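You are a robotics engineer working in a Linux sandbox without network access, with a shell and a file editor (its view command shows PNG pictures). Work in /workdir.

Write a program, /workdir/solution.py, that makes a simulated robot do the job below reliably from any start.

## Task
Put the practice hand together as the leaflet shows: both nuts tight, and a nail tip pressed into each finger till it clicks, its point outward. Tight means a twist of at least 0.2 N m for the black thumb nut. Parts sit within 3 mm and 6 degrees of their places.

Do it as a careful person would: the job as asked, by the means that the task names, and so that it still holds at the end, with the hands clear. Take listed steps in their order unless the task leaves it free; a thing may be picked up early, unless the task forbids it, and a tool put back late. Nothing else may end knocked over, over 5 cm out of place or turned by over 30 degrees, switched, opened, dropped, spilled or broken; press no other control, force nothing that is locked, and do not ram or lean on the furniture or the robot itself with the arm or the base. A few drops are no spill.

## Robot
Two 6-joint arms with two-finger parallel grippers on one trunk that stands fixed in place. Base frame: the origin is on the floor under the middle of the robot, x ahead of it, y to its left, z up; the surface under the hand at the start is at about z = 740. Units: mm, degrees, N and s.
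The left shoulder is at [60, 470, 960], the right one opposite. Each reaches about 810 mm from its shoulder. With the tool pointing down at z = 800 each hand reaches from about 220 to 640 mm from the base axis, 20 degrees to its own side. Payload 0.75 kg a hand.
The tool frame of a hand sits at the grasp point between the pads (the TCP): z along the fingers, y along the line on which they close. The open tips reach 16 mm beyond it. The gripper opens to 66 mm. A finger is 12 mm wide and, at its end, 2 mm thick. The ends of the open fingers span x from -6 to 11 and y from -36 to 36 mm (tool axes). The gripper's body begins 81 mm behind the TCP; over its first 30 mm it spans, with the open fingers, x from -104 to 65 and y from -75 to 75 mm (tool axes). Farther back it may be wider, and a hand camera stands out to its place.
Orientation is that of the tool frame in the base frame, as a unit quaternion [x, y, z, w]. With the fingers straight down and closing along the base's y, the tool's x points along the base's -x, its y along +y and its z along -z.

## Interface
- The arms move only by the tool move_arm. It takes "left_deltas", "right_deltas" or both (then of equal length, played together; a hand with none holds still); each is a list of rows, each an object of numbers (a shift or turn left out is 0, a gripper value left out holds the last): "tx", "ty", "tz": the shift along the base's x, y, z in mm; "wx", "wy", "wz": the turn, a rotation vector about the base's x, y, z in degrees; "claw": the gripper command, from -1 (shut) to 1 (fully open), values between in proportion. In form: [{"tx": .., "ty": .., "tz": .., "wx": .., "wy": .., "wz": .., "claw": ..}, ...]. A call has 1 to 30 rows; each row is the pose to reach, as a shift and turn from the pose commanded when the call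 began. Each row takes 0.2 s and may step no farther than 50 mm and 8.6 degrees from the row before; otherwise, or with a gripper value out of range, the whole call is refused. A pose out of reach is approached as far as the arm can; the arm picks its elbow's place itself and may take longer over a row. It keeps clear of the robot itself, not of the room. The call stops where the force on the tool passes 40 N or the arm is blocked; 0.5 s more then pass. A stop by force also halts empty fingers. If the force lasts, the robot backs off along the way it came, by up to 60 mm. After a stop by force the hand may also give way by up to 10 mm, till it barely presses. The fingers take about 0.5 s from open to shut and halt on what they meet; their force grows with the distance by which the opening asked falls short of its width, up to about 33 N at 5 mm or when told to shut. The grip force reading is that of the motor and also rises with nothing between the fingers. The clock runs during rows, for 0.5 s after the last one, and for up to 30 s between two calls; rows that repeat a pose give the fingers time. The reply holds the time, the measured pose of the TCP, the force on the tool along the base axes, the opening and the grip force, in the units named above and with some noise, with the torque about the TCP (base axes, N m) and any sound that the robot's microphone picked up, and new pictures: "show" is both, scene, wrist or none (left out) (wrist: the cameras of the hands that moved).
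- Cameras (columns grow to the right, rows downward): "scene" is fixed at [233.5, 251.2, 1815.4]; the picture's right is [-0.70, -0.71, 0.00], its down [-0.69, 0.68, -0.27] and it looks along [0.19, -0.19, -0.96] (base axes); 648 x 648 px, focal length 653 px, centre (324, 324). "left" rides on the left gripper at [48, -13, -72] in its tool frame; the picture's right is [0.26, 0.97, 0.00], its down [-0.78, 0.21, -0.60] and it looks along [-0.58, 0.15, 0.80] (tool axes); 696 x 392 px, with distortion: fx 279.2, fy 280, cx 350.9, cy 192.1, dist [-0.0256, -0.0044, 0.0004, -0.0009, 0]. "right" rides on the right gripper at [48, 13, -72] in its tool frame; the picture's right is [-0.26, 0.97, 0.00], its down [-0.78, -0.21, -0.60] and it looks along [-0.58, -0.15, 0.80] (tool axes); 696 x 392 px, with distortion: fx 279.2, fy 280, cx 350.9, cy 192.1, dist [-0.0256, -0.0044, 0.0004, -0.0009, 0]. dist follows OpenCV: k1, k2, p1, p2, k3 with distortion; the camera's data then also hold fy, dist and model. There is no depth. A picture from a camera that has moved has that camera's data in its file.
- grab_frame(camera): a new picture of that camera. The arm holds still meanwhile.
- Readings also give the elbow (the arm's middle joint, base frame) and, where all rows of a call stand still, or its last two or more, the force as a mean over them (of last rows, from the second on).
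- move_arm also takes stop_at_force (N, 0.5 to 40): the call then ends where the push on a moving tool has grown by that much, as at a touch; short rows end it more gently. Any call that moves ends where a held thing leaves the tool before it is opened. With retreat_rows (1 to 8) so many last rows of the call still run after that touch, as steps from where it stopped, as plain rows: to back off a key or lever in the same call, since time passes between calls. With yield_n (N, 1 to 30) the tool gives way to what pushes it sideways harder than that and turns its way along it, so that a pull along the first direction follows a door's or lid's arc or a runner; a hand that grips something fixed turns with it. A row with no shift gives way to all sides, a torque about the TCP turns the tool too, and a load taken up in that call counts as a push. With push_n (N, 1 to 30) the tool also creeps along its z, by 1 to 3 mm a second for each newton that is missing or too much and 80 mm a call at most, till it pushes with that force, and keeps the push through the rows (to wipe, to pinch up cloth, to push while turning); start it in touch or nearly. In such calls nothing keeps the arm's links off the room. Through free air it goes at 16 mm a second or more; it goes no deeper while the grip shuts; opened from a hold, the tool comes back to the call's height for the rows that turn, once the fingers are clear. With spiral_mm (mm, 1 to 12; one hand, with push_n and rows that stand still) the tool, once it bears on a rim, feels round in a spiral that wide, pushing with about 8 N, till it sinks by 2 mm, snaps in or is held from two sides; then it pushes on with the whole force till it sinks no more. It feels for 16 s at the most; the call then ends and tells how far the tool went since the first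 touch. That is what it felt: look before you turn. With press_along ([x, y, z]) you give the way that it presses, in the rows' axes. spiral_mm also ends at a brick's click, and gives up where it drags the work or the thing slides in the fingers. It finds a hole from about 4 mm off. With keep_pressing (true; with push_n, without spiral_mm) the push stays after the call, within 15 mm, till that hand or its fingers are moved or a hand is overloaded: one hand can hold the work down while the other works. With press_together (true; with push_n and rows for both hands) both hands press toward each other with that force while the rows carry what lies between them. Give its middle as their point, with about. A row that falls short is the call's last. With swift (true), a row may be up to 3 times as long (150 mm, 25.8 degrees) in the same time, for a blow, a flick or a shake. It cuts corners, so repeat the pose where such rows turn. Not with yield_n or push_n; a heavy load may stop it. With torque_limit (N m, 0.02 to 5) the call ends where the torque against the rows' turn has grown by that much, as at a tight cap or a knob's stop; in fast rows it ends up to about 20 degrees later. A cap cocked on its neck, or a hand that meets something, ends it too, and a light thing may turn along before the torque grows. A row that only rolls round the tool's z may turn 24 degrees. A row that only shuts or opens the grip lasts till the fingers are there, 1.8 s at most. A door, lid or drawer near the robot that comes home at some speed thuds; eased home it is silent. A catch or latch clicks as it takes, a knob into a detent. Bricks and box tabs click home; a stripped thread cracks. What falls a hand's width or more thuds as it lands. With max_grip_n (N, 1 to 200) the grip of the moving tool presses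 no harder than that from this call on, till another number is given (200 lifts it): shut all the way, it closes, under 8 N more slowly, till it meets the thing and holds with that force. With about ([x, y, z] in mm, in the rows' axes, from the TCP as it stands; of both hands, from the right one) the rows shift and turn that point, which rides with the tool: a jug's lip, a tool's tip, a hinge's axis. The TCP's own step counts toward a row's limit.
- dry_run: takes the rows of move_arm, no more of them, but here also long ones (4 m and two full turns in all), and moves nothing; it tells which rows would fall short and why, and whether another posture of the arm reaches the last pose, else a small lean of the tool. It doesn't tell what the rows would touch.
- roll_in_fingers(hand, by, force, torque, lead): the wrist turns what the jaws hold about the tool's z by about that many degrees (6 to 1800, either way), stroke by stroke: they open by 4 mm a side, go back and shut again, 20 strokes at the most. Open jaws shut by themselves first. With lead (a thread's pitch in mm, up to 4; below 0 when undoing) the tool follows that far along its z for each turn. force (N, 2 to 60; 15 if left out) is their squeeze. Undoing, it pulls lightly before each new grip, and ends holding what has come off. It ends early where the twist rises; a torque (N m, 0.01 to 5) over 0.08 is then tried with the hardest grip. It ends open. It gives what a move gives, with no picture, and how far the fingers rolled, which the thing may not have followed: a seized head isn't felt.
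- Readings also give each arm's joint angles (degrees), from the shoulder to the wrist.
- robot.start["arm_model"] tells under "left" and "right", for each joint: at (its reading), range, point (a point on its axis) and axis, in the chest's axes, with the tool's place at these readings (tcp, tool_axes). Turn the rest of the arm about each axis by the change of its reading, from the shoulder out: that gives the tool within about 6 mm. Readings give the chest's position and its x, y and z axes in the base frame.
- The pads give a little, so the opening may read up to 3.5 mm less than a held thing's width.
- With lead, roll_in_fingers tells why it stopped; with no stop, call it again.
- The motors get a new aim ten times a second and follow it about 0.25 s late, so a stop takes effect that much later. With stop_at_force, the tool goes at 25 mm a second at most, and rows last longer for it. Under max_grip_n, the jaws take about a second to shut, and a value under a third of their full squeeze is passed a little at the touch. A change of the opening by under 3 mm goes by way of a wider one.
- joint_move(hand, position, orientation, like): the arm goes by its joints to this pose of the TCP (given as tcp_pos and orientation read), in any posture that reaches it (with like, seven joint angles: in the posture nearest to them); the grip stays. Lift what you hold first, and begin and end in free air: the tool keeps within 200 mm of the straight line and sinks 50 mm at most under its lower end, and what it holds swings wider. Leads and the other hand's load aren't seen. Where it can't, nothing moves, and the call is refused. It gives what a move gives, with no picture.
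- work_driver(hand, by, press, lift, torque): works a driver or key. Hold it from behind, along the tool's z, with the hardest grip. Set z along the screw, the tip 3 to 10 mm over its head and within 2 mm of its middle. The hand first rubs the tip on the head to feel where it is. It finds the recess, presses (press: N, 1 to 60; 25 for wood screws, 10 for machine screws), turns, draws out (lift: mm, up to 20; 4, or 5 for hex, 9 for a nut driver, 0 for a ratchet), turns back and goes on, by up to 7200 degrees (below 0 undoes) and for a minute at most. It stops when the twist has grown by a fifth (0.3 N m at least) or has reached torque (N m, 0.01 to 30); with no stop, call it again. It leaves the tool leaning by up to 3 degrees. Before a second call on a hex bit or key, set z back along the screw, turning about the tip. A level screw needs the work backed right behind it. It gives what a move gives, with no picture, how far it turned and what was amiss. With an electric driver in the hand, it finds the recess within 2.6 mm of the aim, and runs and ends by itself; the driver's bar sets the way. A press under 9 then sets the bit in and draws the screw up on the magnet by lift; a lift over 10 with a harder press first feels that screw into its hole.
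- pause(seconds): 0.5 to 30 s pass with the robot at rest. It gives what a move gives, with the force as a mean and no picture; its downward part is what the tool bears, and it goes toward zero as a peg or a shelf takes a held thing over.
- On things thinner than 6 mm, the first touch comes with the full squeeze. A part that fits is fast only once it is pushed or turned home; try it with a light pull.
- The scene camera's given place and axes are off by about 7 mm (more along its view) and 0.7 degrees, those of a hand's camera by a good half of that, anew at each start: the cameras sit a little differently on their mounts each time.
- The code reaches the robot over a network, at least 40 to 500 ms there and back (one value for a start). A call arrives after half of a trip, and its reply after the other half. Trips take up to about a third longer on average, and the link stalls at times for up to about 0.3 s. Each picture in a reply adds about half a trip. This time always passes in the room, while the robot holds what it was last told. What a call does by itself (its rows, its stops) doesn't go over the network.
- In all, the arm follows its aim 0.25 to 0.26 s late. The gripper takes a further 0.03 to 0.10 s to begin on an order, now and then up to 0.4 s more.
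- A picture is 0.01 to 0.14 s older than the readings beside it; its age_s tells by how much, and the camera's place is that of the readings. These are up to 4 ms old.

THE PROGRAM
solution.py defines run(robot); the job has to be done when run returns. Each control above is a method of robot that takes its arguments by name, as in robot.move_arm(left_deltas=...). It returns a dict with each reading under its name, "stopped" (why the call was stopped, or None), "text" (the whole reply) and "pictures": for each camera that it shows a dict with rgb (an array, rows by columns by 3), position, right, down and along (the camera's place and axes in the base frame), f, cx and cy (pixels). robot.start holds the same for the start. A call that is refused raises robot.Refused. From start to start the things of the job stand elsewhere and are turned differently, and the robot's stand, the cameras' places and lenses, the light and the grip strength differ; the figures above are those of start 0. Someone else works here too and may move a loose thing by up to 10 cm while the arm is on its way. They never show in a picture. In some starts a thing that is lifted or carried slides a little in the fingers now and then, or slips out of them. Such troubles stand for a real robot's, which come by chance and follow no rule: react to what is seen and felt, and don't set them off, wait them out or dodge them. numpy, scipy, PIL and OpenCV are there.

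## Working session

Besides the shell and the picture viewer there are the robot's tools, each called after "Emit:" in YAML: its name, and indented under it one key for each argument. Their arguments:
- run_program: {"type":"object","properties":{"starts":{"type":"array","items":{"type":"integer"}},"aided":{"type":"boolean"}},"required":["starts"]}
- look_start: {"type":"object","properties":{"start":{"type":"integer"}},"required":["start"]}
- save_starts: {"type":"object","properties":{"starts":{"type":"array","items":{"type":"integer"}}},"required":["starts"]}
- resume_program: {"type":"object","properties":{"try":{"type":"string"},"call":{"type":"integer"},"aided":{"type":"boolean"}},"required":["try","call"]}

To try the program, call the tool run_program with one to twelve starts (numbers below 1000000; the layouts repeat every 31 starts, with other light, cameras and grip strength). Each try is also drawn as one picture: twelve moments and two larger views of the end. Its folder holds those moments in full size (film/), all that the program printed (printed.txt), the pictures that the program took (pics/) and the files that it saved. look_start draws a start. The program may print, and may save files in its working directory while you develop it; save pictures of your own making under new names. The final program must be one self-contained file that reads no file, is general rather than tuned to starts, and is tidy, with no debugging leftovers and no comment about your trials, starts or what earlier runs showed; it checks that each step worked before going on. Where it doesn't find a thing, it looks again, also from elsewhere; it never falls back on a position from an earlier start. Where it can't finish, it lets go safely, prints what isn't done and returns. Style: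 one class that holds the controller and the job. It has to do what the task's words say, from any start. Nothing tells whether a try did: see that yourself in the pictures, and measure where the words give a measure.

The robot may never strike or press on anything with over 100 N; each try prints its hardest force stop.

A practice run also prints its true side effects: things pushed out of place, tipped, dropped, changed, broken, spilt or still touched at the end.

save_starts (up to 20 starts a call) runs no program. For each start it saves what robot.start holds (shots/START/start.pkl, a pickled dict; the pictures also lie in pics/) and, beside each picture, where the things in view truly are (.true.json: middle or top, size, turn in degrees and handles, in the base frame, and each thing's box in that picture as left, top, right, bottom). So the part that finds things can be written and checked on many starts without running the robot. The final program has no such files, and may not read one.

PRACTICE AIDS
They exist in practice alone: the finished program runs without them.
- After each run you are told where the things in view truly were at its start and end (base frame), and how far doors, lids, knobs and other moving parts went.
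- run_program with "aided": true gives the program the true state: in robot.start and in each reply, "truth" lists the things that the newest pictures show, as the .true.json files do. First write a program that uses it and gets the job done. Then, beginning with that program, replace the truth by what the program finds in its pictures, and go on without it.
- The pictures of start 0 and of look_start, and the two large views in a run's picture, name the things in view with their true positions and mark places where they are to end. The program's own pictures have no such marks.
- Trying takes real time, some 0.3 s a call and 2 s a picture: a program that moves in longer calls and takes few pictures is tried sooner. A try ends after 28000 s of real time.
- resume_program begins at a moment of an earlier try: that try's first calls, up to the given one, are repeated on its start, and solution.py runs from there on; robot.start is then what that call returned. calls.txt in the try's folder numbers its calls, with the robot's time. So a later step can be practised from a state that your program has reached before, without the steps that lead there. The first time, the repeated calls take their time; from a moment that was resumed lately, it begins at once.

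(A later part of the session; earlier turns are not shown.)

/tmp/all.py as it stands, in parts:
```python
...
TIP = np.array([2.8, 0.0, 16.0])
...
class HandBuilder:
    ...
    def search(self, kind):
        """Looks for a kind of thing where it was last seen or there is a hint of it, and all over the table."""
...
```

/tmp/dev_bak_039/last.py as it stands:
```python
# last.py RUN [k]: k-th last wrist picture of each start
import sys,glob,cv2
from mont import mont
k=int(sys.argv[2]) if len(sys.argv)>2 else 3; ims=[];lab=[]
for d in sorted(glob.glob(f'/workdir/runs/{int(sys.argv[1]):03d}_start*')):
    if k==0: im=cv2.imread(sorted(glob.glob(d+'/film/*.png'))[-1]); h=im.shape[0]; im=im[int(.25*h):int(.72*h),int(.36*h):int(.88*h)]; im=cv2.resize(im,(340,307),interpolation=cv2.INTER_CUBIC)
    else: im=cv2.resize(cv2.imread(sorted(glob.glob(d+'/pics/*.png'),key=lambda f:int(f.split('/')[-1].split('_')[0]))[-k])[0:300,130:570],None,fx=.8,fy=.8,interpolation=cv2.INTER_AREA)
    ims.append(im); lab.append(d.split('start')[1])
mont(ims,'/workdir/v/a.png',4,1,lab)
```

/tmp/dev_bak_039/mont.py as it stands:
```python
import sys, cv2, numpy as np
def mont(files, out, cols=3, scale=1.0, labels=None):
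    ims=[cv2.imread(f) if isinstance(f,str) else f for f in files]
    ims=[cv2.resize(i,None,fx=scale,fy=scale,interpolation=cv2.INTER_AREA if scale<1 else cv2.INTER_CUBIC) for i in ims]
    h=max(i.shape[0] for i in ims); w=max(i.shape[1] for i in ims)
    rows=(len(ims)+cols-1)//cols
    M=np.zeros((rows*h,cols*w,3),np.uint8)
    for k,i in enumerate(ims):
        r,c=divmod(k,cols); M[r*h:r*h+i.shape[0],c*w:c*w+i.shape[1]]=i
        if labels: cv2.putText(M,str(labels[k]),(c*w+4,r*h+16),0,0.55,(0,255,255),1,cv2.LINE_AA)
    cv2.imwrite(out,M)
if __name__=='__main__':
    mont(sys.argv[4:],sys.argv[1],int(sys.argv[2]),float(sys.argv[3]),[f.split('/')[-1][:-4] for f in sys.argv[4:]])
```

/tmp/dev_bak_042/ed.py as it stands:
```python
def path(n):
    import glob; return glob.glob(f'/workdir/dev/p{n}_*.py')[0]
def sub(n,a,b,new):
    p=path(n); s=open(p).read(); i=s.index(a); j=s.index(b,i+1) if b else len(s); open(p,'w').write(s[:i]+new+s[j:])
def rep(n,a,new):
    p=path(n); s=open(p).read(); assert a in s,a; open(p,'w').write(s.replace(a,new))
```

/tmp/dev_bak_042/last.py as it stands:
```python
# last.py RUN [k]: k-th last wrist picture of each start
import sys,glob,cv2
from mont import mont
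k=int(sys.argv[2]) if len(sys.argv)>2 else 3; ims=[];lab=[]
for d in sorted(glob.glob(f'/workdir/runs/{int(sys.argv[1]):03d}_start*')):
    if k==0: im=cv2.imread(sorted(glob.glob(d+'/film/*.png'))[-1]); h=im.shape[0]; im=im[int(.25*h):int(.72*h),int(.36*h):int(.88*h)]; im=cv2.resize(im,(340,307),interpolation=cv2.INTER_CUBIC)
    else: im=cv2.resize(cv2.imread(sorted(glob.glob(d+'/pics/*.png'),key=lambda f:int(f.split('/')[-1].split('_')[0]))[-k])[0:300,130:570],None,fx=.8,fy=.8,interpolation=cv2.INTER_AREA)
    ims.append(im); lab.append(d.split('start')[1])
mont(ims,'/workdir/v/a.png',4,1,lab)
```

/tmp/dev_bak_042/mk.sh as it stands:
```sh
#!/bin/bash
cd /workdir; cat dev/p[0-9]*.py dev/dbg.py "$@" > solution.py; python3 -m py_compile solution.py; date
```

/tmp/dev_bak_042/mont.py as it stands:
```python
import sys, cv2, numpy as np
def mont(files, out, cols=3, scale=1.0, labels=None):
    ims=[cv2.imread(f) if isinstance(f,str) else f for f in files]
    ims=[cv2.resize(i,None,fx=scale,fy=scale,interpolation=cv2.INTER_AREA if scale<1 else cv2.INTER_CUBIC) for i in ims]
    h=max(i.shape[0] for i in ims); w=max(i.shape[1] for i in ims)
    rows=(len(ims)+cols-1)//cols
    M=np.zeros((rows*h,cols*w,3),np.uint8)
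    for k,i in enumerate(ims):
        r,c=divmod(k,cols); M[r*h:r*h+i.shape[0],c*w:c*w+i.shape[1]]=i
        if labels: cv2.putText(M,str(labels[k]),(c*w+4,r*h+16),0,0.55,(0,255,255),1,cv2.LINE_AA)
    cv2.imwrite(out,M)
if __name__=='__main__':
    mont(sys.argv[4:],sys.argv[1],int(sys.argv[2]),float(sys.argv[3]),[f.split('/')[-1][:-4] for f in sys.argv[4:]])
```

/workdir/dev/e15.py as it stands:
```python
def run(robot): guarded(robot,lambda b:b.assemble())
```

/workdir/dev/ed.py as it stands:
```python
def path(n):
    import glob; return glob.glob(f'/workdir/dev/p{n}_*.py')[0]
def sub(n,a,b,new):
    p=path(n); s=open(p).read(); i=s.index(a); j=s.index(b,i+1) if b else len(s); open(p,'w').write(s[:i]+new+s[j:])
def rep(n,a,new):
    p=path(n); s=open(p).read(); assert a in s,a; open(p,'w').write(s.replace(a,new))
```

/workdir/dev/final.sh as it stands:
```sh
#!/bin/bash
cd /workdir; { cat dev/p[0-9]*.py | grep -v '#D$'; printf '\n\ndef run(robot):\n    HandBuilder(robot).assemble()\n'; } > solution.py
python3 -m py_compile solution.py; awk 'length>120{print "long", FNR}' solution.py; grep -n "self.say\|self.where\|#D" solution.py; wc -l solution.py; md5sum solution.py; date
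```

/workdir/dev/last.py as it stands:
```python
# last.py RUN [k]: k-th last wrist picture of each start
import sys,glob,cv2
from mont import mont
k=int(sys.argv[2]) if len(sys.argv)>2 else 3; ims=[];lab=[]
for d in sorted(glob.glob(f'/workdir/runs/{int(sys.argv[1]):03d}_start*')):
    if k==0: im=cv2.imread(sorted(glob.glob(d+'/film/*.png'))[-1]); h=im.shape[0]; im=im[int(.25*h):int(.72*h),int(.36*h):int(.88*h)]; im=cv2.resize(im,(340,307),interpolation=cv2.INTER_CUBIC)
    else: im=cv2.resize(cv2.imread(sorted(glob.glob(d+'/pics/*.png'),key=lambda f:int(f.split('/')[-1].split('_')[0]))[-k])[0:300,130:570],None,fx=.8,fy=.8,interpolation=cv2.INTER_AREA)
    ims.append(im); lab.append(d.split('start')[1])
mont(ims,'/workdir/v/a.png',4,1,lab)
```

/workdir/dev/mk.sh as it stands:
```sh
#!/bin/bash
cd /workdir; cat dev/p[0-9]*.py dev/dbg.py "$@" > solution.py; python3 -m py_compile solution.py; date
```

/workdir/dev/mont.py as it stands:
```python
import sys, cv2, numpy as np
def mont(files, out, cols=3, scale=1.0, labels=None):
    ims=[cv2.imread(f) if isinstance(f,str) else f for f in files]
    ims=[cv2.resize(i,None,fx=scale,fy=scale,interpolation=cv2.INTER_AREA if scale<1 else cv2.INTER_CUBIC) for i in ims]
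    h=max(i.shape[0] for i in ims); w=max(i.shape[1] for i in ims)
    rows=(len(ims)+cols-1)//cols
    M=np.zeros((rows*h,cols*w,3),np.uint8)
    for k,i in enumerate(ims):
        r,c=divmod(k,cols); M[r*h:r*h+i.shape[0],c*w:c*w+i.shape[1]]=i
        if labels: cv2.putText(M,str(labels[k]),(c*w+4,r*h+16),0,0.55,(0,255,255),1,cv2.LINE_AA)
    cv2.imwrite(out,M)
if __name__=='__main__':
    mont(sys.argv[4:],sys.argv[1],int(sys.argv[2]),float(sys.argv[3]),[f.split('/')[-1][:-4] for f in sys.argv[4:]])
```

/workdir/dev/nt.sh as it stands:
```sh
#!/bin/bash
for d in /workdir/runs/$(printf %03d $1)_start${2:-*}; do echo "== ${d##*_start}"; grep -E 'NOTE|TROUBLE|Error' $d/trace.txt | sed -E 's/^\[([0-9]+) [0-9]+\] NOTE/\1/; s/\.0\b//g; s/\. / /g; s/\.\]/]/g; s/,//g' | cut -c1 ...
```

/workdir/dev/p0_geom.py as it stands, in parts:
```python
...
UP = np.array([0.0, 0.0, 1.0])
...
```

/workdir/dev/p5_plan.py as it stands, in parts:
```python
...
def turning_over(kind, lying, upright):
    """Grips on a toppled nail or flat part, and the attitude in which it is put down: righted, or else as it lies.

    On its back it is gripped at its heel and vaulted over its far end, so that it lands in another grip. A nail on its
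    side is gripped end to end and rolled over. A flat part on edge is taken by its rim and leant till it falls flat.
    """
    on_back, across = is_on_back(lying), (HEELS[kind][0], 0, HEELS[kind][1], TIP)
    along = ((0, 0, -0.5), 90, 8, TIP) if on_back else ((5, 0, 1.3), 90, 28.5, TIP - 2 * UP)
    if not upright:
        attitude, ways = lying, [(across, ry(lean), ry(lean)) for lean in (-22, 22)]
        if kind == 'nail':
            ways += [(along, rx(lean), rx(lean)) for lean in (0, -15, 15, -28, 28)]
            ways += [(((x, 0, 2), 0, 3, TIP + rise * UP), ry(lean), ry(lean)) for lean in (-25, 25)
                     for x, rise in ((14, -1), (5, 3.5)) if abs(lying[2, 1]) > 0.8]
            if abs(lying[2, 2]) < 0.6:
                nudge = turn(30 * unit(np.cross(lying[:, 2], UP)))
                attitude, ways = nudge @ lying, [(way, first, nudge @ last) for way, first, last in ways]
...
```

```bash
cd /workdir/dev; python3 - <<'EOF'
from ed import *
rep(5,"""    along = ((0, 0, -0.5), 90, 8, TIP) if on_back else ((5, 0, 1.3), 90, 28.5, TIP - 2 * UP)
""","""    along = ((5, 0, 1.3), 90, 28.5, TIP - 2 * UP)
    if on_back or abs(lying[2, 0]) > 0.85:
        along = ((0, 0, -0.5), 90, 8 if on_back else 10, TIP)
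""")
EOF
grep -n "def yaw_of" -A4 p0_geom.py; cat e24.py; ls ../shots | wc -l; ls ../shots | tr '\n' ' '
```

```text
90:def yaw_of(frame):
91-    return bearing(frame[:, 0])
92-
93-
94-def tilt_of(frame):
def job(b):
    print('bearings',b.persist(b.get_bearings)); print('fetched',b.persist(b.fetch_rest), b.pulls, round(b.reply['time_s']))
def run(robot): guarded(robot,job)
31
0 1 10 11 12 13 14 15 16 17 18 19 2 20 21 22 23 24 25 26 27 28 29 3 30 4 5 6 7 8 9 
```

Emit:
save_starts:
  starts: [500,501,502,503,504,505,506,507,508,509,510,511,512,513,514,515,516,517,518,519]

```text
shots/500: start.pkl, pics/000_scene.true.json, pics/000_right.true.json, pics/000_left.true.json
shots/501: start.pkl, pics/000_scene.true.json, pics/000_right.true.json, pics/000_left.true.json
shots/502: start.pkl, pics/000_scene.true.json, pics/000_right.true.json, pics/000_left.true.json
shots/503: start.pkl, pics/000_scene.true.json, pics/000_right.true.json, pics/000_left.true.json
shots/504: start.pkl, pics/000_scene.true.json, pics/000_right.true.json, pics/000_left.true.json
shots/505: start.pkl, pics/000_scene.true.json, pics/000_right.true.json, pics/000_left.true.json
shots/506: start.pkl, pics/000_scene.true.json, pics/000_right.true.json, pics/000_left.true.json
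shots/507: start.pkl, pics/000_scene.true.json, pics/000_right.true.json, pics/000_left.true.json
shots/508: start.pkl, pics/000_scene.true.json, pics/000_right.true.json, pics/000_left.true.json
shots/509: start.pkl, pics/000_scene.true.json, pics/000_right.true.json, pics/000_left.true.json
shots/510: start.pkl, pics/000_scene.true.json, pics/000_right.true.json, pics/000_left.true.json
shots/511: start.pkl, pics/000_scene.true.json, pics/000_right.true.json, pics/000_left.true.json
shots/512: start.pkl, pics/000_scene.true.json, pics/000_right.true.json, pics/000_left.true.json
shots/513: start.pkl, pics/000_scene.true.json, pics/000_right.true.json, pics/000_left.true.json
shots/514: start.pkl, pics/000_scene.true.json, pics/000_right.true.json, pics/000_left.true.json
shots/515: start.pkl, pics/000_scene.true.json, pics/000_right.true.json, pics/000_left.true.json
shots/516: start.pkl, pics/000_scene.true.json, pics/000_right.true.json, pics/000_left.true.json
shots/517: start.pkl, pics/000_scene.true.json, pics/000_right.true.json, pics/000_left.true.json
shots/518: start.pkl, pics/000_scene.true.json, pics/000_right.true.json, pics/000_left.true.json
shots/519: start.pkl, pics/000_scene.true.json, pics/000_right.true.json, pics/000_left.true.json
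```

```bash
ls /workdir/shots/500/pics
```

```text
000_left.json
000_left.png
000_left.true.json
000_right.json
000_right.png
000_right.true.json
000_scene.json
000_scene.png
000_scene.true.json
```

```bash
cd /workdir/dev; cat > t65.py <<'EOF'
import glob,re,cv2,numpy as np
rows={}
for f in sorted(glob.glob('/workdir/runs/0*_start*/pics/000_[lrs]*.png')+glob.glob('/workdir/shots/*/pics/000_[lrs]*.png')):
    st=int(re.search(r'(?:start|shots/)(\d+)',f).group(1)); c=f.split('_')[-1][0]
    if (st,c) in rows: continue
    im=cv2.imread(f).astype(float); g=im.mean(2); p=np.percentile(g,80); m=(g>np.percentile(g,70))&(g<np.percentile(g,90)+.1); col=im[m].mean(0)
    hp=g-cv2.GaussianBlur(g,(0,0),1.5)
    rows[st,c]=((im.min(2)>250).mean(),p,np.log(col[2]/col[0]),np.log(col[1]**2/col[2]/col[0]),np.median(abs(hp)),np.percentile(abs(hp),99.5)/p)
for cams in ('lr','s'):
  K=[k for k in rows if k[1] in cams]; A=np.array([rows[k] for k in K]); print(cams,len(K))
  for j,n in enumerate(['clip','level','warm','green','noise','sharp']):
    o=np.argsort(A[:,j]); f=lambda I:' '.join(f'{K[i][0]}{K[i][1]}:{A[i,j]:.2f}' for i in I)
    print(n,'lo',f(o[:4]) if j else '','| med %.2f |'%np.median(A[:,j]),f(o[-4:]))
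EOF
python3 t65.py
```

```text
lr 340
clip lo  | med 0.00 | 502r:0.12 147l:0.13 42l:0.21 458l:0.21
level lo 46r:127.67 223r:131.33 505r:135.67 29r:136.00 | med 179.67 | 54l:244.00 502r:245.33 42l:252.33 458l:252.67
warm lo 339l:-0.00 512l:-0.00 415l:0.01 462r:0.01 | med 0.15 | 460r:0.32 65r:0.33 223r:0.37 137r:0.38
green lo 22l:-0.06 517l:-0.04 235l:-0.04 440l:-0.03 | med 0.03 | 462r:0.10 29r:0.10 512l:0.12 137l:0.14
noise lo 315r:0.51 515r:0.52 59r:0.52 124r:0.53 | med 0.96 | 518l:1.89 452l:1.89 519l:1.93 32l:1.99
sharp lo 511r:0.11 238l:0.11 249l:0.12 8l:0.12 | med 0.21 | 55r:0.33 489r:0.34 458r:0.34 455r:0.35
s 170
clip lo  | med 0.00 | 339s:0.00 416s:0.01 241s:0.01 408s:0.07
level lo 451s:121.67 136s:125.33 62s:127.67 236s:133.33 | med 173.00 | 315s:217.67 470s:218.67 408s:233.67 241s:237.33
warm lo 42s:-0.03 467s:0.01 20s:0.02 376s:0.05 | med 0.16 | 139s:0.30 516s:0.32 512s:0.32 514s:0.33
green lo 339s:-0.05 12s:-0.04 235s:-0.03 517s:-0.02 | med 0.03 | 514s:0.10 18s:0.10 34s:0.10 467s:0.12
noise lo 31s:0.58 243s:0.58 474s:0.59 140s:0.59 | med 0.99 | 461s:1.76 38s:1.76 23s:1.82 338s:1.87
sharp lo 31s:0.22 20s:0.23 335s:0.23 378s:0.23 | med 0.35 | 14s:0.54 236s:0.54 440s:0.56 85s:0.56
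```

```bash
cd /workdir/dev
bash final.sh; python3 lint.py | head -3; cp ../solution.py /tmp/final_1045.py; bash mk.sh dev/e15.py
```

```text
2332 solution.py
1d327b168ba5eb3c16b82121ba384773  solution.py
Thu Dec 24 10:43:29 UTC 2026
unused top ['run']
['HandBuilder'] unused methods ['__init__']
attr stored only set()
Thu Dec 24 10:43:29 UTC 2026
```

Emit:
run_program:
  starts: [42,46,54,137,147,223,502,505,511,512,517,519]

```text
start 42: the program ran to its end; ended at 1498 s after 781 calls; force stops 0; side effects: none; picture: runs/045_start42/film.png
truly, at the start (base frame, mm): hand rest middle [461.0, 25.0, 784.0], turned -90.0 degrees; round riser middle [285.0, 201.0, 749.0], turned 105.0 degrees; round riser middle [527.0, 484.0, 749.0], turned -147.0 degrees; finger bolster middle [364.0, 382.0, 760.0], turned -36.0 degrees; palm shell middle [554.0, 204.0, 755.0], turned 67.0 degrees; practice thumb middle [600.0, -155.0, 755.0], turned -64.0 degrees; medium practice finger middle [328.0, -128.0, 755.0], turned 88.0 degrees; long practice finger middle [617.0, -346.0, 753.0], turned -158.0 degrees; medium practice finger middle [484.0, -162.0, 755.0], turned 54.0 degrees; short practice finger middle [455.0, -90.0, 755.0], turned 92.0 degrees; domed hand shell middle [517.0, 340.0, 753.0], turned -90.0 degrees; black thumb nut middle [332.0, 149.0, 752.0], turned 21.0 degrees; black thumb nut middle [333.0, -339.0, 752.0], turned -95.0 degrees; red nail tip middle [408.0, -130.0, 757.0], turned -90.0 degrees; red nail tip middle [408.0, -180.0, 757.0], turned -90.0 degrees; red nail tip middle [408.0, -230.0, 757.0], turned -90.0 degrees
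truly, at the end (base frame, mm): hand rest middle [402.0, 52.0, 784.0], turned -12.0 degrees; finger bolster middle [395.0, -31.0, 772.0], turned 168.0 degrees; palm shell middle [421.0, 94.0, 785.0], turned -14.0 degrees; practice thumb middle [357.0, 81.0, 795.0], turned -62.0 degrees; medium practice finger middle [414.0, -3.0, 795.0], turned -6.0 degrees; long practice finger middle [384.0, -1.0, 795.0], turned -17.0 degrees; medium practice finger middle [360.0, 11.0, 795.0], turned -25.0 degrees; short practice finger middle [442.0, -1.0, 795.0], turned 4.0 degrees; domed hand shell middle [421.0, 95.0, 801.0], turned -13.0 degrees; black thumb nut middle [432.0, 140.0, 815.0], turned -21.0 degrees; black thumb nut middle [418.0, 76.0, 815.0], turned 85.0 degrees; red nail tip middle [327.0, 65.0, 797.0], turned -62.0 degrees; red nail tip middle [343.0, -25.0, 797.0], turned -26.0 degrees; red nail tip middle [444.0, -34.0, 796.0], turned 4.0 degrees; red nail tip middle [371.0, -45.0, 797.0], turned -18.0 degrees; red nail tip middle [411.0, -42.0, 796.0], turned -6.0 degrees
Setback at 629 s: the medium finger slipped out of the jaws
The rear nut has been twisted with 0.50 N m.
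The front nut has been twisted with 0.43 N m.
The practice hand is put together.
wall 2340 cpu 98

start 46: the program ran to its end; ended at 1736 s after 877 calls; force stops 0; side effects: none; picture: runs/045_start46/film.png
truly, at the start (base frame, mm): hand rest middle [511.0, -25.0, 784.0], turned -90.0 degrees; round riser middle [317.0, 10.0, 749.0], turned -146.0 degrees; round riser middle [438.0, 170.0, 755.0], turned -60.0 degrees; finger bolster middle [367.0, 305.0, 760.0], turned 139.0 degrees; palm shell middle [567.0, 155.0, 755.0], turned -90.0 degrees; practice thumb middle [481.0, -488.0, 749.0], turned -23.0 degrees; medium practice finger middle [633.0, -495.0, 749.0], turned -6.0 degrees; long practice finger middle [351.0, -432.0, 750.0], turned 44.0 degrees; medium practice finger middle [332.0, -89.0, 749.0], turned -22.0 degrees; short practice finger middle [371.0, -182.0, 755.0], turned -108.0 degrees; domed hand shell middle [584.0, 330.0, 753.0], turned -22.0 degrees; black thumb nut middle [652.0, -152.0, 752.0], turned -30.0 degrees; red nail tip middle [458.0, -180.0, 757.0], turned -90.0 degrees; red nail tip middle [458.0, -230.0, 757.0], turned -90.0 degrees; red nail tip middle [458.0, -280.0, 757.0], turned -90.0 degrees; red nail tip middle [458.0, -330.0, 757.0], turned -90.0 degrees
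truly, at the end (base frame, mm): hand rest middle [406.0, 13.0, 784.0], turned -11.0 degrees; finger bolster middle [401.0, -69.0, 772.0], turned -11.0 degrees; palm shell middle [423.0, 57.0, 785.0], turned -12.0 degrees; practice thumb middle [360.0, 42.0, 795.0], turned -61.0 degrees; medium practice finger middle [419.0, -40.0, 795.0], turned -5.0 degrees; long practice finger middle [390.0, -40.0, 795.0], turned -15.0 degrees; medium practice finger middle [365.0, -29.0, 795.0], turned -23.0 degrees; short practice finger middle [448.0, -38.0, 795.0], turned 8.0 degrees; domed hand shell middle [424.0, 57.0, 801.0], turned -11.0 degrees; black thumb nut middle [433.0, 103.0, 815.0], turned -62.0 degrees; black thumb nut middle [420.0, 38.0, 815.0], turned -133.0 degrees; red nail tip middle [452.0, -71.0, 796.0], turned 9.0 degrees; red nail tip middle [378.0, -85.0, 796.0], turned -15.0 degrees; red nail tip middle [416.0, -80.0, 796.0], turned -4.0 degrees; red nail tip middle [349.0, -65.0, 796.0], turned -24.0 degrees; red nail tip middle [330.0, 25.0, 797.0], turned -61.0 degrees
The rear nut has been twisted with 0.62 N m.
The front nut has been twisted with 0.54 N m.
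Setback at 1546 s: the nail is not properly in the jaws
The practice hand is put together.
wall 2590 cpu 125

start 54: the program ran to its end; ended at 1230 s after 699 calls; force stops 0; side effects: none; picture: runs/045_start54/film.png
truly, at the start (base frame, mm): hand rest middle [423.0, 22.0, 784.0], turned 3.0 degrees; round riser middle [626.0, 259.0, 749.0], turned 121.0 degrees; round riser middle [420.0, 321.0, 755.0], turned -6.0 degrees; finger bolster middle [359.0, 213.0, 760.0], turned 164.0 degrees; palm shell middle [517.0, 205.0, 755.0], turned -90.0 degrees; practice thumb middle [573.0, -443.0, 749.0], turned 1.0 degrees; medium practice finger middle [591.0, -57.0, 755.0], turned 168.0 degrees; long practice finger middle [500.0, -368.0, 755.0], turned -29.0 degrees; medium practice finger middle [522.0, -234.0, 755.0], turned -90.0 degrees; short practice finger middle [297.0, -182.0, 752.0], turned 168.0 degrees; domed hand shell middle [603.0, 361.0, 753.0], turned -93.0 degrees; black thumb nut middle [601.0, -154.0, 752.0], turned 77.0 degrees; black thumb nut middle [299.0, 39.0, 747.0], turned 2.0 degrees; red nail tip middle [408.0, -130.0, 757.0], turned -90.0 degrees; red nail tip middle [408.0, -180.0, 757.0], turned -90.0 degrees; red nail tip middle [408.0, -230.0, 757.0], turned -90.0 degrees
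truly, at the end (base frame, mm): hand rest middle [369.0, 29.0, 784.0], turned 5.0 degrees; finger bolster middle [385.0, -51.0, 772.0], turned 5.0 degrees; palm shell middle [375.0, 76.0, 785.0], turned 5.0 degrees; practice thumb middle [318.0, 44.0, 795.0], turned -45.0 degrees; medium practice finger middle [396.0, -19.0, 795.0], turned 8.0 degrees; long practice finger middle [370.0, -27.0, 795.0], turned 1.0 degrees; medium practice finger middle [341.0, -22.0, 795.0], turned -9.0 degrees; short practice finger middle [423.0, -8.0, 795.0], turned 21.0 degrees; domed hand shell middle [374.0, 76.0, 801.0], turned 5.0 degrees; black thumb nut middle [377.0, 57.0, 815.0], turned 15.0 degrees; black thumb nut middle [371.0, 123.0, 815.0], turned -117.0 degrees; red nail tip middle [435.0, -40.0, 796.0], turned 21.0 degrees; red nail tip middle [370.0, -72.0, 797.0], turned -1.0 degrees; red nail tip middle [294.0, 19.0, 797.0], turned -45.0 degrees; red nail tip middle [334.0, -61.0, 797.0], turned -11.0 degrees; red nail tip middle [402.0, -58.0, 797.0], turned 8.0 degrees
The rear nut has been twisted with 0.50 N m.
The front nut has been twisted with 0.53 N m.
The practice hand is put together.
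wall 1993 cpu 85

start 137: the program ran to its end; ended at 1683 s after 901 calls; force stops 0; side effects: none; picture: runs/045_start137/film.png
truly, at the start (base frame, mm): hand rest middle [461.0, 25.0, 784.0], turned -90.0 degrees; round riser middle [279.0, 274.0, 749.0], turned -85.0 degrees; round riser middle [333.0, 231.0, 755.0], turned -4.0 degrees; finger bolster middle [327.0, 364.0, 760.0], turned 167.0 degrees; palm shell middle [517.0, 205.0, 755.0], turned -90.0 degrees; practice thumb middle [536.0, -138.0, 755.0], turned -75.0 degrees; medium practice finger middle [282.0, 11.0, 752.0], turned -41.0 degrees; long practice finger middle [517.0, -337.0, 755.0], turned 84.0 degrees; medium practice finger middle [591.0, -203.0, 755.0], turned -105.0 degrees; short practice finger middle [359.0, -386.0, 753.0], turned -180.0 degrees; domed hand shell middle [521.0, 383.0, 753.0], turned 80.0 degrees; black thumb nut middle [283.0, -220.0, 746.0], turned 113.0 degrees; black thumb nut middle [545.0, -423.0, 746.0], turned -115.0 degrees; red nail tip middle [408.0, -130.0, 757.0], turned -90.0 degrees; red nail tip middle [408.0, -180.0, 757.0], turned -90.0 degrees; red nail tip middle [408.0, -230.0, 757.0], turned -90.0 degrees
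truly, at the end (base frame, mm): hand rest middle [363.0, 43.0, 784.0], turned -16.0 degrees; finger bolster middle [350.0, -38.0, 772.0], turned -17.0 degrees; palm shell middle [385.0, 84.0, 785.0], turned -18.0 degrees; practice thumb middle [320.0, 76.0, 795.0], turned -68.0 degrees; medium practice finger middle [318.0, 6.0, 795.0], turned -30.0 degrees; long practice finger middle [343.0, -9.0, 795.0], turned -20.0 degrees; medium practice finger middle [371.0, -12.0, 795.0], turned -12.0 degrees; short practice finger middle [399.0, -13.0, 795.0], turned 1.0 degrees; domed hand shell middle [386.0, 85.0, 801.0], turned -17.0 degrees; black thumb nut middle [399.0, 130.0, 815.0], turned -113.0 degrees; black thumb nut middle [381.0, 66.0, 815.0], turned -85.0 degrees; red nail tip middle [298.0, -28.0, 796.0], turned -31.0 degrees; red nail tip middle [400.0, -46.0, 798.0], turned 1.0 degrees; red nail tip middle [362.0, -51.0, 797.0], turned -14.0 degrees; red nail tip middle [327.0, -52.0, 797.0], turned -21.0 degrees; red nail tip middle [288.0, 63.0, 797.0], turned -67.0 degrees
The rear nut has been twisted with 0.50 N m.
The front nut has been twisted with 0.48 N m.
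The practice hand is put together.
wall 2683 cpu 95

start 147: the program ran to its end; ended at 1285 s after 716 calls; force stops 0; side effects: none; picture: runs/045_start147/film.png
truly, at the start (base frame, mm): hand rest middle [423.0, 22.0, 784.0], turned 3.0 degrees; round riser middle [626.0, 259.0, 749.0], turned 120.0 degrees; round riser middle [420.0, 321.0, 755.0], turned -6.0 degrees; finger bolster middle [359.0, 213.0, 760.0], turned 164.0 degrees; palm shell middle [517.0, 205.0, 755.0], turned -90.0 degrees; practice thumb middle [572.0, -443.0, 749.0], turned 1.0 degrees; medium practice finger middle [591.0, -57.0, 755.0], turned 168.0 degrees; long practice finger middle [499.0, -368.0, 755.0], turned -29.0 degrees; medium practice finger middle [522.0, -234.0, 755.0], turned -90.0 degrees; short practice finger middle [297.0, -182.0, 752.0], turned 168.0 degrees; domed hand shell middle [603.0, 361.0, 753.0], turned -93.0 degrees; black thumb nut middle [601.0, -154.0, 752.0], turned 77.0 degrees; black thumb nut middle [299.0, 39.0, 747.0], turned 2.0 degrees; red nail tip middle [408.0, -130.0, 757.0], turned -90.0 degrees; red nail tip middle [408.0, -180.0, 757.0], turned -90.0 degrees; red nail tip middle [408.0, -230.0, 757.0], turned -90.0 degrees
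truly, at the end (base frame, mm): hand rest middle [366.0, 31.0, 784.0], turned 5.0 degrees; finger bolster middle [384.0, -50.0, 772.0], turned 5.0 degrees; palm shell middle [371.0, 79.0, 785.0], turned 6.0 degrees; practice thumb middle [314.0, 46.0, 795.0], turned -46.0 degrees; medium practice finger middle [396.0, -15.0, 795.0], turned 10.0 degrees; long practice finger middle [368.0, -24.0, 795.0], turned 0.0 degrees; medium practice finger middle [339.0, -20.0, 795.0], turned -9.0 degrees; short practice finger middle [422.0, -5.0, 795.0], turned 21.0 degrees; domed hand shell middle [371.0, 79.0, 801.0], turned 6.0 degrees; black thumb nut middle [373.0, 59.0, 815.0], turned 72.0 degrees; black thumb nut middle [367.0, 125.0, 815.0], turned -125.0 degrees; red nail tip middle [434.0, -36.0, 796.0], turned 22.0 degrees; red nail tip middle [402.0, -54.0, 796.0], turned 9.0 degrees; red nail tip middle [333.0, -60.0, 796.0], turned -10.0 degrees; red nail tip middle [368.0, -69.0, 796.0], turned -1.0 degrees; red nail tip middle [289.0, 22.0, 796.0], turned -46.0 degrees
Setback at 249 s: the riser is not where it was
The rear nut has been twisted with 0.51 N m.
The front nut has been twisted with 0.55 N m.
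The practice hand is put together.
wall 2127 cpu 89

start 223: the program ran to its end; ended at 1417 s after 832 calls; force stops 0; side effects: none; picture: runs/045_start223/film.png
truly, at the start (base frame, mm): hand rest middle [461.0, 25.0, 784.0], turned -90.0 degrees; round riser middle [340.0, 155.0, 755.0], turned 60.0 degrees; round riser middle [319.0, 211.0, 755.0], turned -169.0 degrees; finger bolster middle [335.0, 403.0, 760.0], turned -50.0 degrees; palm shell middle [517.0, 205.0, 755.0], turned -90.0 degrees; practice thumb middle [587.0, -241.0, 755.0], turned 3.0 degrees; medium practice finger middle [522.0, -130.0, 755.0], turned -90.0 degrees; long practice finger middle [469.0, -439.0, 749.0], turned -144.0 degrees; medium practice finger middle [450.0, -93.0, 755.0], turned 95.0 degrees; short practice finger middle [279.0, -238.0, 749.0], turned 154.0 degrees; domed hand shell middle [511.0, 420.0, 752.0], turned -111.0 degrees; black thumb nut middle [345.0, -353.0, 752.0], turned -42.0 degrees; black thumb nut middle [342.0, -122.0, 752.0], turned 129.0 degrees; red nail tip middle [408.0, -130.0, 757.0], turned -90.0 degrees; red nail tip middle [408.0, -180.0, 757.0], turned -90.0 degrees; red nail tip middle [408.0, -230.0, 757.0], turned -90.0 degrees
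truly, at the end (base frame, mm): hand rest middle [378.0, 35.0, 784.0], turned -3.0 degrees; finger bolster middle [384.0, -46.0, 772.0], turned 177.0 degrees; palm shell middle [389.0, 81.0, 785.0], turned -4.0 degrees; practice thumb middle [328.0, 57.0, 795.0], turned -54.0 degrees; medium practice finger middle [341.0, -11.0, 795.0], turned -19.0 degrees; long practice finger middle [369.0, -20.0, 795.0], turned -7.0 degrees; medium practice finger middle [397.0, -16.0, 795.0], turned 1.0 degrees; short practice finger middle [427.0, -10.0, 795.0], turned 15.0 degrees; domed hand shell middle [390.0, 81.0, 801.0], turned -3.0 degrees; black thumb nut middle [389.0, 62.0, 815.0], turned 177.0 degrees; black thumb nut middle [392.0, 128.0, 815.0], turned 91.0 degrees; red nail tip middle [436.0, -42.0, 796.0], turned 17.0 degrees; red nail tip middle [398.0, -56.0, 796.0], turned 1.0 degrees; red nail tip middle [363.0, -66.0, 796.0], turned -8.0 degrees; red nail tip middle [300.0, 37.0, 796.0], turned -55.0 degrees; red nail tip middle [329.0, -48.0, 796.0], turned -20.0 degrees
The rear nut has been twisted with 0.53 N m.
The front nut has been twisted with 0.46 N m.
The practice hand is put together.
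wall 2206 cpu 97

start 502: the program ran to its end; ended at 1867 s after 1070 calls; force stops 0; side effects: none; picture: runs/045_start502/film.png
truly, at the start (base frame, mm): hand rest middle [461.0, 25.0, 784.0], turned -90.0 degrees; round riser middle [340.0, 155.0, 755.0], turned 59.0 degrees; round riser middle [319.0, 211.0, 755.0], turned -169.0 degrees; finger bolster middle [335.0, 403.0, 760.0], turned -50.0 degrees; palm shell middle [517.0, 205.0, 755.0], turned -90.0 degrees; practice thumb middle [587.0, -241.0, 755.0], turned 3.0 degrees; medium practice finger middle [522.0, -130.0, 755.0], turned -90.0 degrees; long practice finger middle [469.0, -439.0, 749.0], turned -144.0 degrees; medium practice finger middle [450.0, -93.0, 755.0], turned 95.0 degrees; short practice finger middle [279.0, -238.0, 749.0], turned 154.0 degrees; domed hand shell middle [512.0, 420.0, 752.0], turned -111.0 degrees; black thumb nut middle [345.0, -353.0, 752.0], turned -42.0 degrees; black thumb nut middle [342.0, -122.0, 752.0], turned 129.0 degrees; red nail tip middle [408.0, -130.0, 757.0], turned -90.0 degrees; red nail tip middle [408.0, -180.0, 757.0], turned -90.0 degrees; red nail tip middle [408.0, -230.0, 757.0], turned -90.0 degrees
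truly, at the end (base frame, mm): hand rest middle [420.0, 57.0, 784.0], turned -25.0 degrees; finger bolster middle [394.0, -21.0, 772.0], turned 155.0 degrees; palm shell middle [448.0, 95.0, 785.0], turned -26.0 degrees; practice thumb middle [382.0, 95.0, 795.0], turned -74.0 degrees; medium practice finger middle [370.0, 27.0, 795.0], turned -38.0 degrees; long practice finger middle [392.0, 9.0, 795.0], turned -29.0 degrees; medium practice finger middle [419.0, 2.0, 795.0], turned -20.0 degrees; short practice finger middle [448.0, -3.0, 795.0], turned -8.0 degrees; domed hand shell middle [448.0, 95.0, 801.0], turned -25.0 degrees; black thumb nut middle [441.0, 78.0, 815.0], turned 172.0 degrees; black thumb nut middle [468.0, 138.0, 815.0], turned -37.0 degrees; red nail tip middle [349.0, 86.0, 798.0], turned -77.0 degrees; red nail tip middle [443.0, -35.0, 796.0], turned -9.0 degrees; red nail tip middle [406.0, -35.0, 796.0], turned -20.0 degrees; red nail tip middle [370.0, -31.0, 796.0], turned -29.0 degrees; red nail tip middle [345.0, -5.0, 797.0], turned -40.0 degrees
Setback at 254 s: the medium finger is not where it was
Setback at 924 s: the dome slipped out of the jaws
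The rear nut has been twisted with 0.46 N m.
Setback at 1198 s: the front nut has shifted in the jaws
The front nut has been twisted with 0.47 N m.
Setback at 1456 s: the nail is not properly in the jaws
Setback at 1518 s: stopped in row 1 (right hand): the held thing left the tool; the commanded pose is now the measured one
Setback at 1519 s: stopped (right hand): the held thing left the tool; the commanded pose is now the measured one
Setback at 1594 s: the nail is not where it was
The practice hand is put together.
wall 2826 cpu 134

start 505: the program ran to its end; ended at 2022 s after 992 calls; force stops 0; side effects: none; picture: runs/045_start505/film.png
truly, at the start (base frame, mm): hand rest middle [461.0, 25.0, 784.0], turned -90.0 degrees; round riser middle [296.0, 178.0, 752.0], turned -112.0 degrees; round riser middle [284.0, 31.0, 749.0], turned 111.0 degrees; finger bolster middle [404.0, 393.0, 760.0], turned 119.0 degrees; palm shell middle [562.0, 192.0, 755.0], turned -72.0 degrees; practice thumb middle [562.0, -115.0, 755.0], turned -108.0 degrees; medium practice finger middle [331.0, -148.0, 755.0], turned 114.0 degrees; long practice finger middle [455.0, -413.0, 749.0], turned -84.0 degrees; medium practice finger middle [321.0, -364.0, 755.0], turned 42.0 degrees; short practice finger middle [616.0, -243.0, 749.0], turned -179.0 degrees; domed hand shell middle [568.0, 397.0, 753.0], turned -62.0 degrees; black thumb nut middle [530.0, -170.0, 752.0], turned 27.0 degrees; black thumb nut middle [341.0, -208.0, 752.0], turned 69.0 degrees; red nail tip middle [408.0, -130.0, 757.0], turned -90.0 degrees; red nail tip middle [408.0, -180.0, 757.0], turned -90.0 degrees; red nail tip middle [408.0, -230.0, 757.0], turned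 -90.0 degrees
truly, at the end (base frame, mm): hand rest middle [411.0, 33.0, 784.0], turned -7.0 degrees; finger bolster middle [410.0, -49.0, 772.0], turned 173.0 degrees; palm shell middle [426.0, 78.0, 785.0], turned -9.0 degrees; practice thumb middle [364.0, 59.0, 795.0], turned -57.0 degrees; medium practice finger middle [428.0, -19.0, 795.0], turned -2.0 degrees; long practice finger middle [399.0, -21.0, 795.0], turned -11.0 degrees; medium practice finger middle [372.0, -10.0, 795.0], turned -21.0 degrees; short practice finger middle [455.0, -16.0, 795.0], turned 10.0 degrees; domed hand shell middle [426.0, 77.0, 801.0], turned -8.0 degrees; black thumb nut middle [424.0, 58.0, 815.0], turned -72.0 degrees; black thumb nut middle [433.0, 124.0, 815.0], turned -121.0 degrees; red nail tip middle [390.0, -65.0, 796.0], turned -12.0 degrees; red nail tip middle [427.0, -58.0, 796.0], turned -2.0 degrees; red nail tip middle [461.0, -48.0, 796.0], turned 9.0 degrees; red nail tip middle [358.0, -47.0, 796.0], turned -20.0 degrees; red nail tip middle [335.0, 40.0, 797.0], turned -58.0 degrees
Setback at 443 s: the bolster has shifted in the jaws
Setback at 540 s: the palm slipped out of the jaws
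Setback at 637 s: the thumb is not where it was
The rear nut has been twisted with 0.48 N m.
The front nut has been twisted with 0.47 N m.
The practice hand is put together.
wall 3300 cpu 116

start 511: the program ran to its end; ended at 1680 s after 892 calls; force stops 0; side effects: none; picture: runs/045_start511/film.png
truly, at the start (base frame, mm): hand rest middle [511.0, -25.0, 784.0], turned -90.0 degrees; round riser middle [317.0, 10.0, 749.0], turned -146.0 degrees; round riser middle [438.0, 170.0, 755.0], turned -60.0 degrees; finger bolster middle [367.0, 305.0, 760.0], turned 139.0 degrees; palm shell middle [567.0, 155.0, 755.0], turned -90.0 degrees; practice thumb middle [481.0, -488.0, 749.0], turned -23.0 degrees; medium practice finger middle [633.0, -495.0, 749.0], turned -6.0 degrees; long practice finger middle [351.0, -432.0, 750.0], turned 44.0 degrees; medium practice finger middle [332.0, -89.0, 749.0], turned -22.0 degrees; short practice finger middle [371.0, -182.0, 755.0], turned -108.0 degrees; domed hand shell middle [584.0, 330.0, 753.0], turned -22.0 degrees; black thumb nut middle [652.0, -152.0, 752.0], turned -30.0 degrees; black thumb nut middle [547.0, -494.0, 746.0], turned 48.0 degrees; red nail tip middle [458.0, -180.0, 757.0], turned -90.0 degrees; red nail tip middle [458.0, -230.0, 757.0], turned -90.0 degrees; red nail tip middle [458.0, -280.0, 757.0], turned -90.0 degrees
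truly, at the end (base frame, mm): hand rest middle [407.0, 18.0, 784.0], turned -19.0 degrees; finger bolster middle [389.0, -61.0, 772.0], turned -19.0 degrees; palm shell middle [431.0, 59.0, 785.0], turned -19.0 degrees; practice thumb middle [365.0, 53.0, 795.0], turned -70.0 degrees; medium practice finger middle [412.0, -36.0, 795.0], turned -16.0 degrees; long practice finger middle [384.0, -32.0, 795.0], turned -25.0 degrees; medium practice finger middle [361.0, -17.0, 795.0], turned -33.0 degrees; short practice finger middle [442.0, -37.0, 795.0], turned -2.0 degrees; domed hand shell middle [431.0, 59.0, 801.0], turned -19.0 degrees; black thumb nut middle [447.0, 103.0, 815.0], turned 163.0 degrees; black thumb nut middle [425.0, 41.0, 815.0], turned 67.0 degrees; red nail tip middle [441.0, -71.0, 796.0], turned -4.0 degrees; red nail tip middle [339.0, -50.0, 796.0], turned -34.0 degrees; red nail tip middle [401.0, -74.0, 796.0], turned -17.0 degrees; red nail tip middle [365.0, -73.0, 797.0], turned -26.0 degrees; red nail tip middle [333.0, 41.0, 796.0], turned -71.0 degrees
The rear nut has been twisted with 0.34 N m.
The front nut has been twisted with 0.37 N m.
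Setback at 1433 s: the nail is not properly in the jaws
Setback at 1464 s: the nail slipped out of the jaws
The practice hand is put together.
wall 2462 cpu 133

start 512: the program ran to its end; ended at 1533 s after 844 calls; force stops 0; side effects: none; picture: runs/045_start512/film.png
truly, at the start (base frame, mm): hand rest middle [380.0, -30.0, 784.0], turned 87.0 degrees; round riser middle [624.0, 48.0, 749.0], turned -66.0 degrees; round riser middle [304.0, 184.0, 754.0], turned 91.0 degrees; finger bolster middle [329.0, 333.0, 760.0], turned -5.0 degrees; palm shell middle [534.0, 154.0, 755.0], turned 83.0 degrees; practice thumb middle [621.0, -180.0, 749.0], turned 1.0 degrees; medium practice finger middle [493.0, -218.0, 755.0], turned 76.0 degrees; long practice finger middle [489.0, -512.0, 749.0], turned -163.0 degrees; medium practice finger middle [521.0, -309.0, 755.0], turned 100.0 degrees; short practice finger middle [324.0, -393.0, 755.0], turned -170.0 degrees; domed hand shell middle [517.0, 290.0, 753.0], turned -90.0 degrees; black thumb nut middle [283.0, -314.0, 746.0], turned -41.0 degrees; black thumb nut middle [349.0, -175.0, 752.0], turned 87.0 degrees; red nail tip middle [408.0, -180.0, 757.0], turned -90.0 degrees; red nail tip middle [408.0, -230.0, 757.0], turned -90.0 degrees; red nail tip middle [408.0, -280.0, 757.0], turned -90.0 degrees
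truly, at the end (base frame, mm): hand rest middle [362.0, 11.0, 784.0], turned 1.0 degrees; finger bolster middle [374.0, -71.0, 772.0], turned -179.0 degrees; palm shell middle [371.0, 57.0, 785.0], turned 0.0 degrees; practice thumb middle [312.0, 28.0, 795.0], turned -48.0 degrees; medium practice finger middle [331.0, -39.0, 795.0], turned -12.0 degrees; long practice finger middle [359.0, -45.0, 795.0], turned -2.0 degrees; medium practice finger middle [386.0, -39.0, 795.0], turned 7.0 degrees; short practice finger middle [414.0, -31.0, 795.0], turned 19.0 degrees; domed hand shell middle [371.0, 58.0, 801.0], turned 1.0 degrees; black thumb nut middle [372.0, 38.0, 815.0], turned 137.0 degrees; black thumb nut middle [370.0, 104.0, 815.0], turned -64.0 degrees; red nail tip middle [425.0, -62.0, 796.0], turned 20.0 degrees; red nail tip middle [357.0, -91.0, 797.0], turned -3.0 degrees; red nail tip middle [322.0, -78.0, 797.0], turned -13.0 degrees; red nail tip middle [287.0, 5.0, 796.0], turned -48.0 degrees; red nail tip middle [391.0, -79.0, 796.0], turned 7.0 degrees
Setback at 177 s: the palm slipped out of the jaws
The rear nut has been twisted with 0.46 N m.
The front nut has been twisted with 0.53 N m.
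The practice hand is put together.
wall 2358 cpu 99

start 517: the program ran to its end; ended at 1405 s after 832 calls; force stops 0; side effects: none; picture: runs/045_start517/film.png
truly, at the start (base frame, mm): hand rest middle [500.0, -52.0, 784.0], turned -72.0 degrees; round riser middle [275.0, 203.0, 749.0], turned -39.0 degrees; round riser middle [321.0, -40.0, 755.0], turned -122.0 degrees; finger bolster middle [402.0, 330.0, 760.0], turned 103.0 degrees; palm shell middle [524.0, 133.0, 755.0], turned -90.0 degrees; practice thumb middle [480.0, -486.0, 749.0], turned -36.0 degrees; medium practice finger middle [350.0, -250.0, 755.0], turned -18.0 degrees; long practice finger middle [344.0, -472.0, 753.0], turned 173.0 degrees; medium practice finger middle [299.0, -136.0, 753.0], turned 148.0 degrees; short practice finger middle [553.0, -266.0, 755.0], turned 24.0 degrees; domed hand shell middle [599.0, 287.0, 753.0], turned -108.0 degrees; black thumb nut middle [274.0, -226.0, 746.0], turned 124.0 degrees; black thumb nut middle [609.0, -351.0, 752.0], turned -54.0 degrees; red nail tip middle [413.0, -202.0, 757.0], turned -90.0 degrees; red nail tip middle [412.0, -252.0, 757.0], turned -90.0 degrees; red nail tip middle [412.0, -302.0, 757.0], turned -90.0 degrees
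truly, at the end (base frame, mm): hand rest middle [404.0, 33.0, 784.0], turned -24.0 degrees; finger bolster middle [381.0, -46.0, 772.0], turned -24.0 degrees; palm shell middle [431.0, 71.0, 785.0], turned -25.0 degrees; practice thumb middle [365.0, 71.0, 795.0], turned -74.0 degrees; medium practice finger middle [353.0, 2.0, 795.0], turned -38.0 degrees; long practice finger middle [376.0, -16.0, 795.0], turned -28.0 degrees; medium practice finger middle [405.0, -22.0, 795.0], turned -18.0 degrees; short practice finger middle [433.0, -26.0, 795.0], turned -7.0 degrees; domed hand shell middle [431.0, 72.0, 801.0], turned -23.0 degrees; black thumb nut middle [424.0, 54.0, 815.0], turned 32.0 degrees; black thumb nut middle [450.0, 114.0, 815.0], turned -20.0 degrees; red nail tip middle [429.0, -59.0, 797.0], turned -8.0 degrees; red nail tip middle [393.0, -60.0, 796.0], turned -18.0 degrees; red nail tip middle [329.0, -29.0, 797.0], turned -38.0 degrees; red nail tip middle [355.0, -57.0, 796.0], turned -27.0 degrees; red nail tip middle [332.0, 62.0, 797.0], turned -74.0 degrees
The rear nut has been twisted with 0.50 N m.
Setback at 902 s: the nut is not where it was
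The front nut has been twisted with 0.49 N m.
The practice hand is put together.
wall 2357 cpu 96

start 519: the program ran to its end; ended at 1361 s after 735 calls; force stops 0; side effects: none; picture: runs/045_start519/film.png
truly, at the start (base frame, mm): hand rest middle [423.0, 22.0, 784.0], turned 3.0 degrees; round riser middle [626.0, 259.0, 749.0], turned 121.0 degrees; round riser middle [420.0, 321.0, 755.0], turned -6.0 degrees; finger bolster middle [359.0, 213.0, 760.0], turned 164.0 degrees; palm shell middle [517.0, 205.0, 755.0], turned -90.0 degrees; practice thumb middle [573.0, -443.0, 749.0], turned 1.0 degrees; medium practice finger middle [591.0, -57.0, 755.0], turned 168.0 degrees; long practice finger middle [500.0, -368.0, 755.0], turned -29.0 degrees; medium practice finger middle [522.0, -234.0, 755.0], turned -90.0 degrees; short practice finger middle [297.0, -182.0, 752.0], turned 168.0 degrees; domed hand shell middle [603.0, 361.0, 753.0], turned -93.0 degrees; black thumb nut middle [601.0, -154.0, 752.0], turned 77.0 degrees; black thumb nut middle [299.0, 39.0, 747.0], turned 2.0 degrees; red nail tip middle [408.0, -130.0, 757.0], turned -90.0 degrees; red nail tip middle [408.0, -180.0, 757.0], turned -90.0 degrees; red nail tip middle [408.0, -230.0, 757.0], turned -90.0 degrees
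truly, at the end (base frame, mm): hand rest middle [369.0, 17.0, 784.0], turned 4.0 degrees; finger bolster middle [385.0, -64.0, 772.0], turned 4.0 degrees; palm shell middle [375.0, 63.0, 785.0], turned 3.0 degrees; practice thumb middle [317.0, 32.0, 795.0], turned -45.0 degrees; medium practice finger middle [396.0, -31.0, 795.0], turned 10.0 degrees; long practice finger middle [367.0, -40.0, 795.0], turned 0.0 degrees; medium practice finger middle [339.0, -34.0, 795.0], turned -9.0 degrees; short practice finger middle [423.0, -22.0, 795.0], turned 23.0 degrees; domed hand shell middle [376.0, 64.0, 801.0], turned 4.0 degrees; black thumb nut middle [377.0, 45.0, 815.0], turned 78.0 degrees; black thumb nut middle [372.0, 110.0, 815.0], turned -114.0 degrees; red nail tip middle [403.0, -70.0, 796.0], turned 9.0 degrees; red nail tip middle [436.0, -52.0, 796.0], turned 23.0 degrees; red nail tip middle [333.0, -73.0, 796.0], turned -11.0 degrees; red nail tip middle [367.0, -85.0, 796.0], turned -1.0 degrees; red nail tip middle [293.0, 8.0, 797.0], turned -46.0 degrees
Setback at 277 s: the front riser has shifted in the jaws
The rear nut has been twisted with 0.39 N m.
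The front nut has been twisted with 0.40 N m.
The practice hand is put together.
wall 2227 cpu 86
```

```bash
cd /workdir/dev; for s in 42 46 54 137 147 223 502 505 511 512 517 519; do echo -n "$s:$(grep -c 'heard: snap' ../runs/045_start$s/trace.txt) "; done; echo; python3 last.py 45 3; for s in 502 46 511; do echo == $s; grep -B3 -A2 "nail is not properly" ../runs/045_start$s/trace.txt | sed -E 's/^(.* track [^]]*\]) \[.*/\1/' | cut -c1-150; done; echo; grep -B3 -A3 "nail is not properly" ../runs/043_start472/trace.txt | sed -E 's/^(.* track [^]]*\]) \[.*/\1/' | cut -c1-150
```

```text
42:5 46:5 54:5 137:5 147:5 223:5 502:5 505:5 511:5 512:5 517:5 519:5 
== 502
[814 1449] track nail 0.99 77 [0.32 -0.24 -0.42 -0. 0.5 -0.66]
[819 1455] approach [3. 1.2 -6.7] [1.2 -0.3 -2.7] [-0.1 -0.5 -1.] [-0.4 -0.4 0.5] [-0. 0.1 0.1]
[820 1456] closed 12.2 32.7 [-1.07 -1.59 0.72 -0.11 -0.02 0.01]
[820 1456] TROUBLE the nail is not properly in the jaws
[828 1470] found nail 0.97 [406.6 -335.4 758.6 179.7 1.7] 0.84
[828 1470] MOVE nail of the index finger 0.9 right [0.8 0. 0.25] [0. 0. 180.] [343.6 -7. 796.1 -130.6 1.2] 
== 46
[761 1538] track nail 0.99 82 [0.11 0.05 -0.5 0.02 0.57 0.41]
[765 1544] approach [3.7 -0.7 -7.4] [1.6 -0.6 -1.8] [-0.3 -0.3 -0.5] [-0.1 0.1 -0.]
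[766 1546] closed 0.0 22.3 [-0.7 0.17 -3.96 -0. 0.08 0.22]
[766 1546] TROUBLE the nail is not properly in the jaws
[774 1562] found nail 0.98 [453.2 -183.5 757.9 -179.6 2.1] 0.75
[774 1562] MOVE nail of the ring finger 0.9 right [0.8 0. 0.25] [0. 0. 180.] [405.7 -78.3 796.3 -96.4 0.6] 
== 511
[755 1427] track nail 0.97 82 [0.34 -0.1 -0.33 -0.04 0.37 0.27]
[759 1432] approach [2.6 -0.2 -7.5] [1.1 -0.2 -1.8] [-0.3 -0.2 -0.4] [-0.1 0.2 -0.1]
[760 1433] closed 0.0 16.7 [-2.3 0.29 -3.34 -0.08 0.06 0.01]
[760 1433] TROUBLE the nail is not properly in the jaws
[768 1448] found nail 0.97 [449.8 -185.7 758.5 179.4 2.7] 0.74
[768 1448] MOVE nail of the ring finger 0.9 right [0.8 0. 0.25] [0. 0. 180.] [390.8 -74.8 796.8 -105.5 1.4] 

[570 1180] track nail 0.99 89 [0.48 0.57 -0.5 -0.01 0.56 0.33]
[576 1189] approach [3.8 0.8 -6.6] [2.2 0.7 -1.3] [-0.7 0.5 -1.1] [-1.1 -0.5 -1.] [-0.7 -0.5 -0.3] [-0.1 -0. 0.]
[577 1190] closed 12.2 27.8 [-1.18 -1.23 -0.41 -0.3 0.08 0.08]
[577 1190] TROUBLE the nail is not properly in the jaws
[585 1206] found nail 0.97 [413.5 -232.5 758.1 179.7 1.8] 0.78
[585 1206] MOVE nail of the thumb 0.9 right [0.8 0. 0.25] [0. 0. 180.] [296.8 16. 796.7 -136.6 0.4] 
[587 1214] track nail 0.99 87 [0.59 0.15 -0.54 0.06 0.61 0.15]
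```

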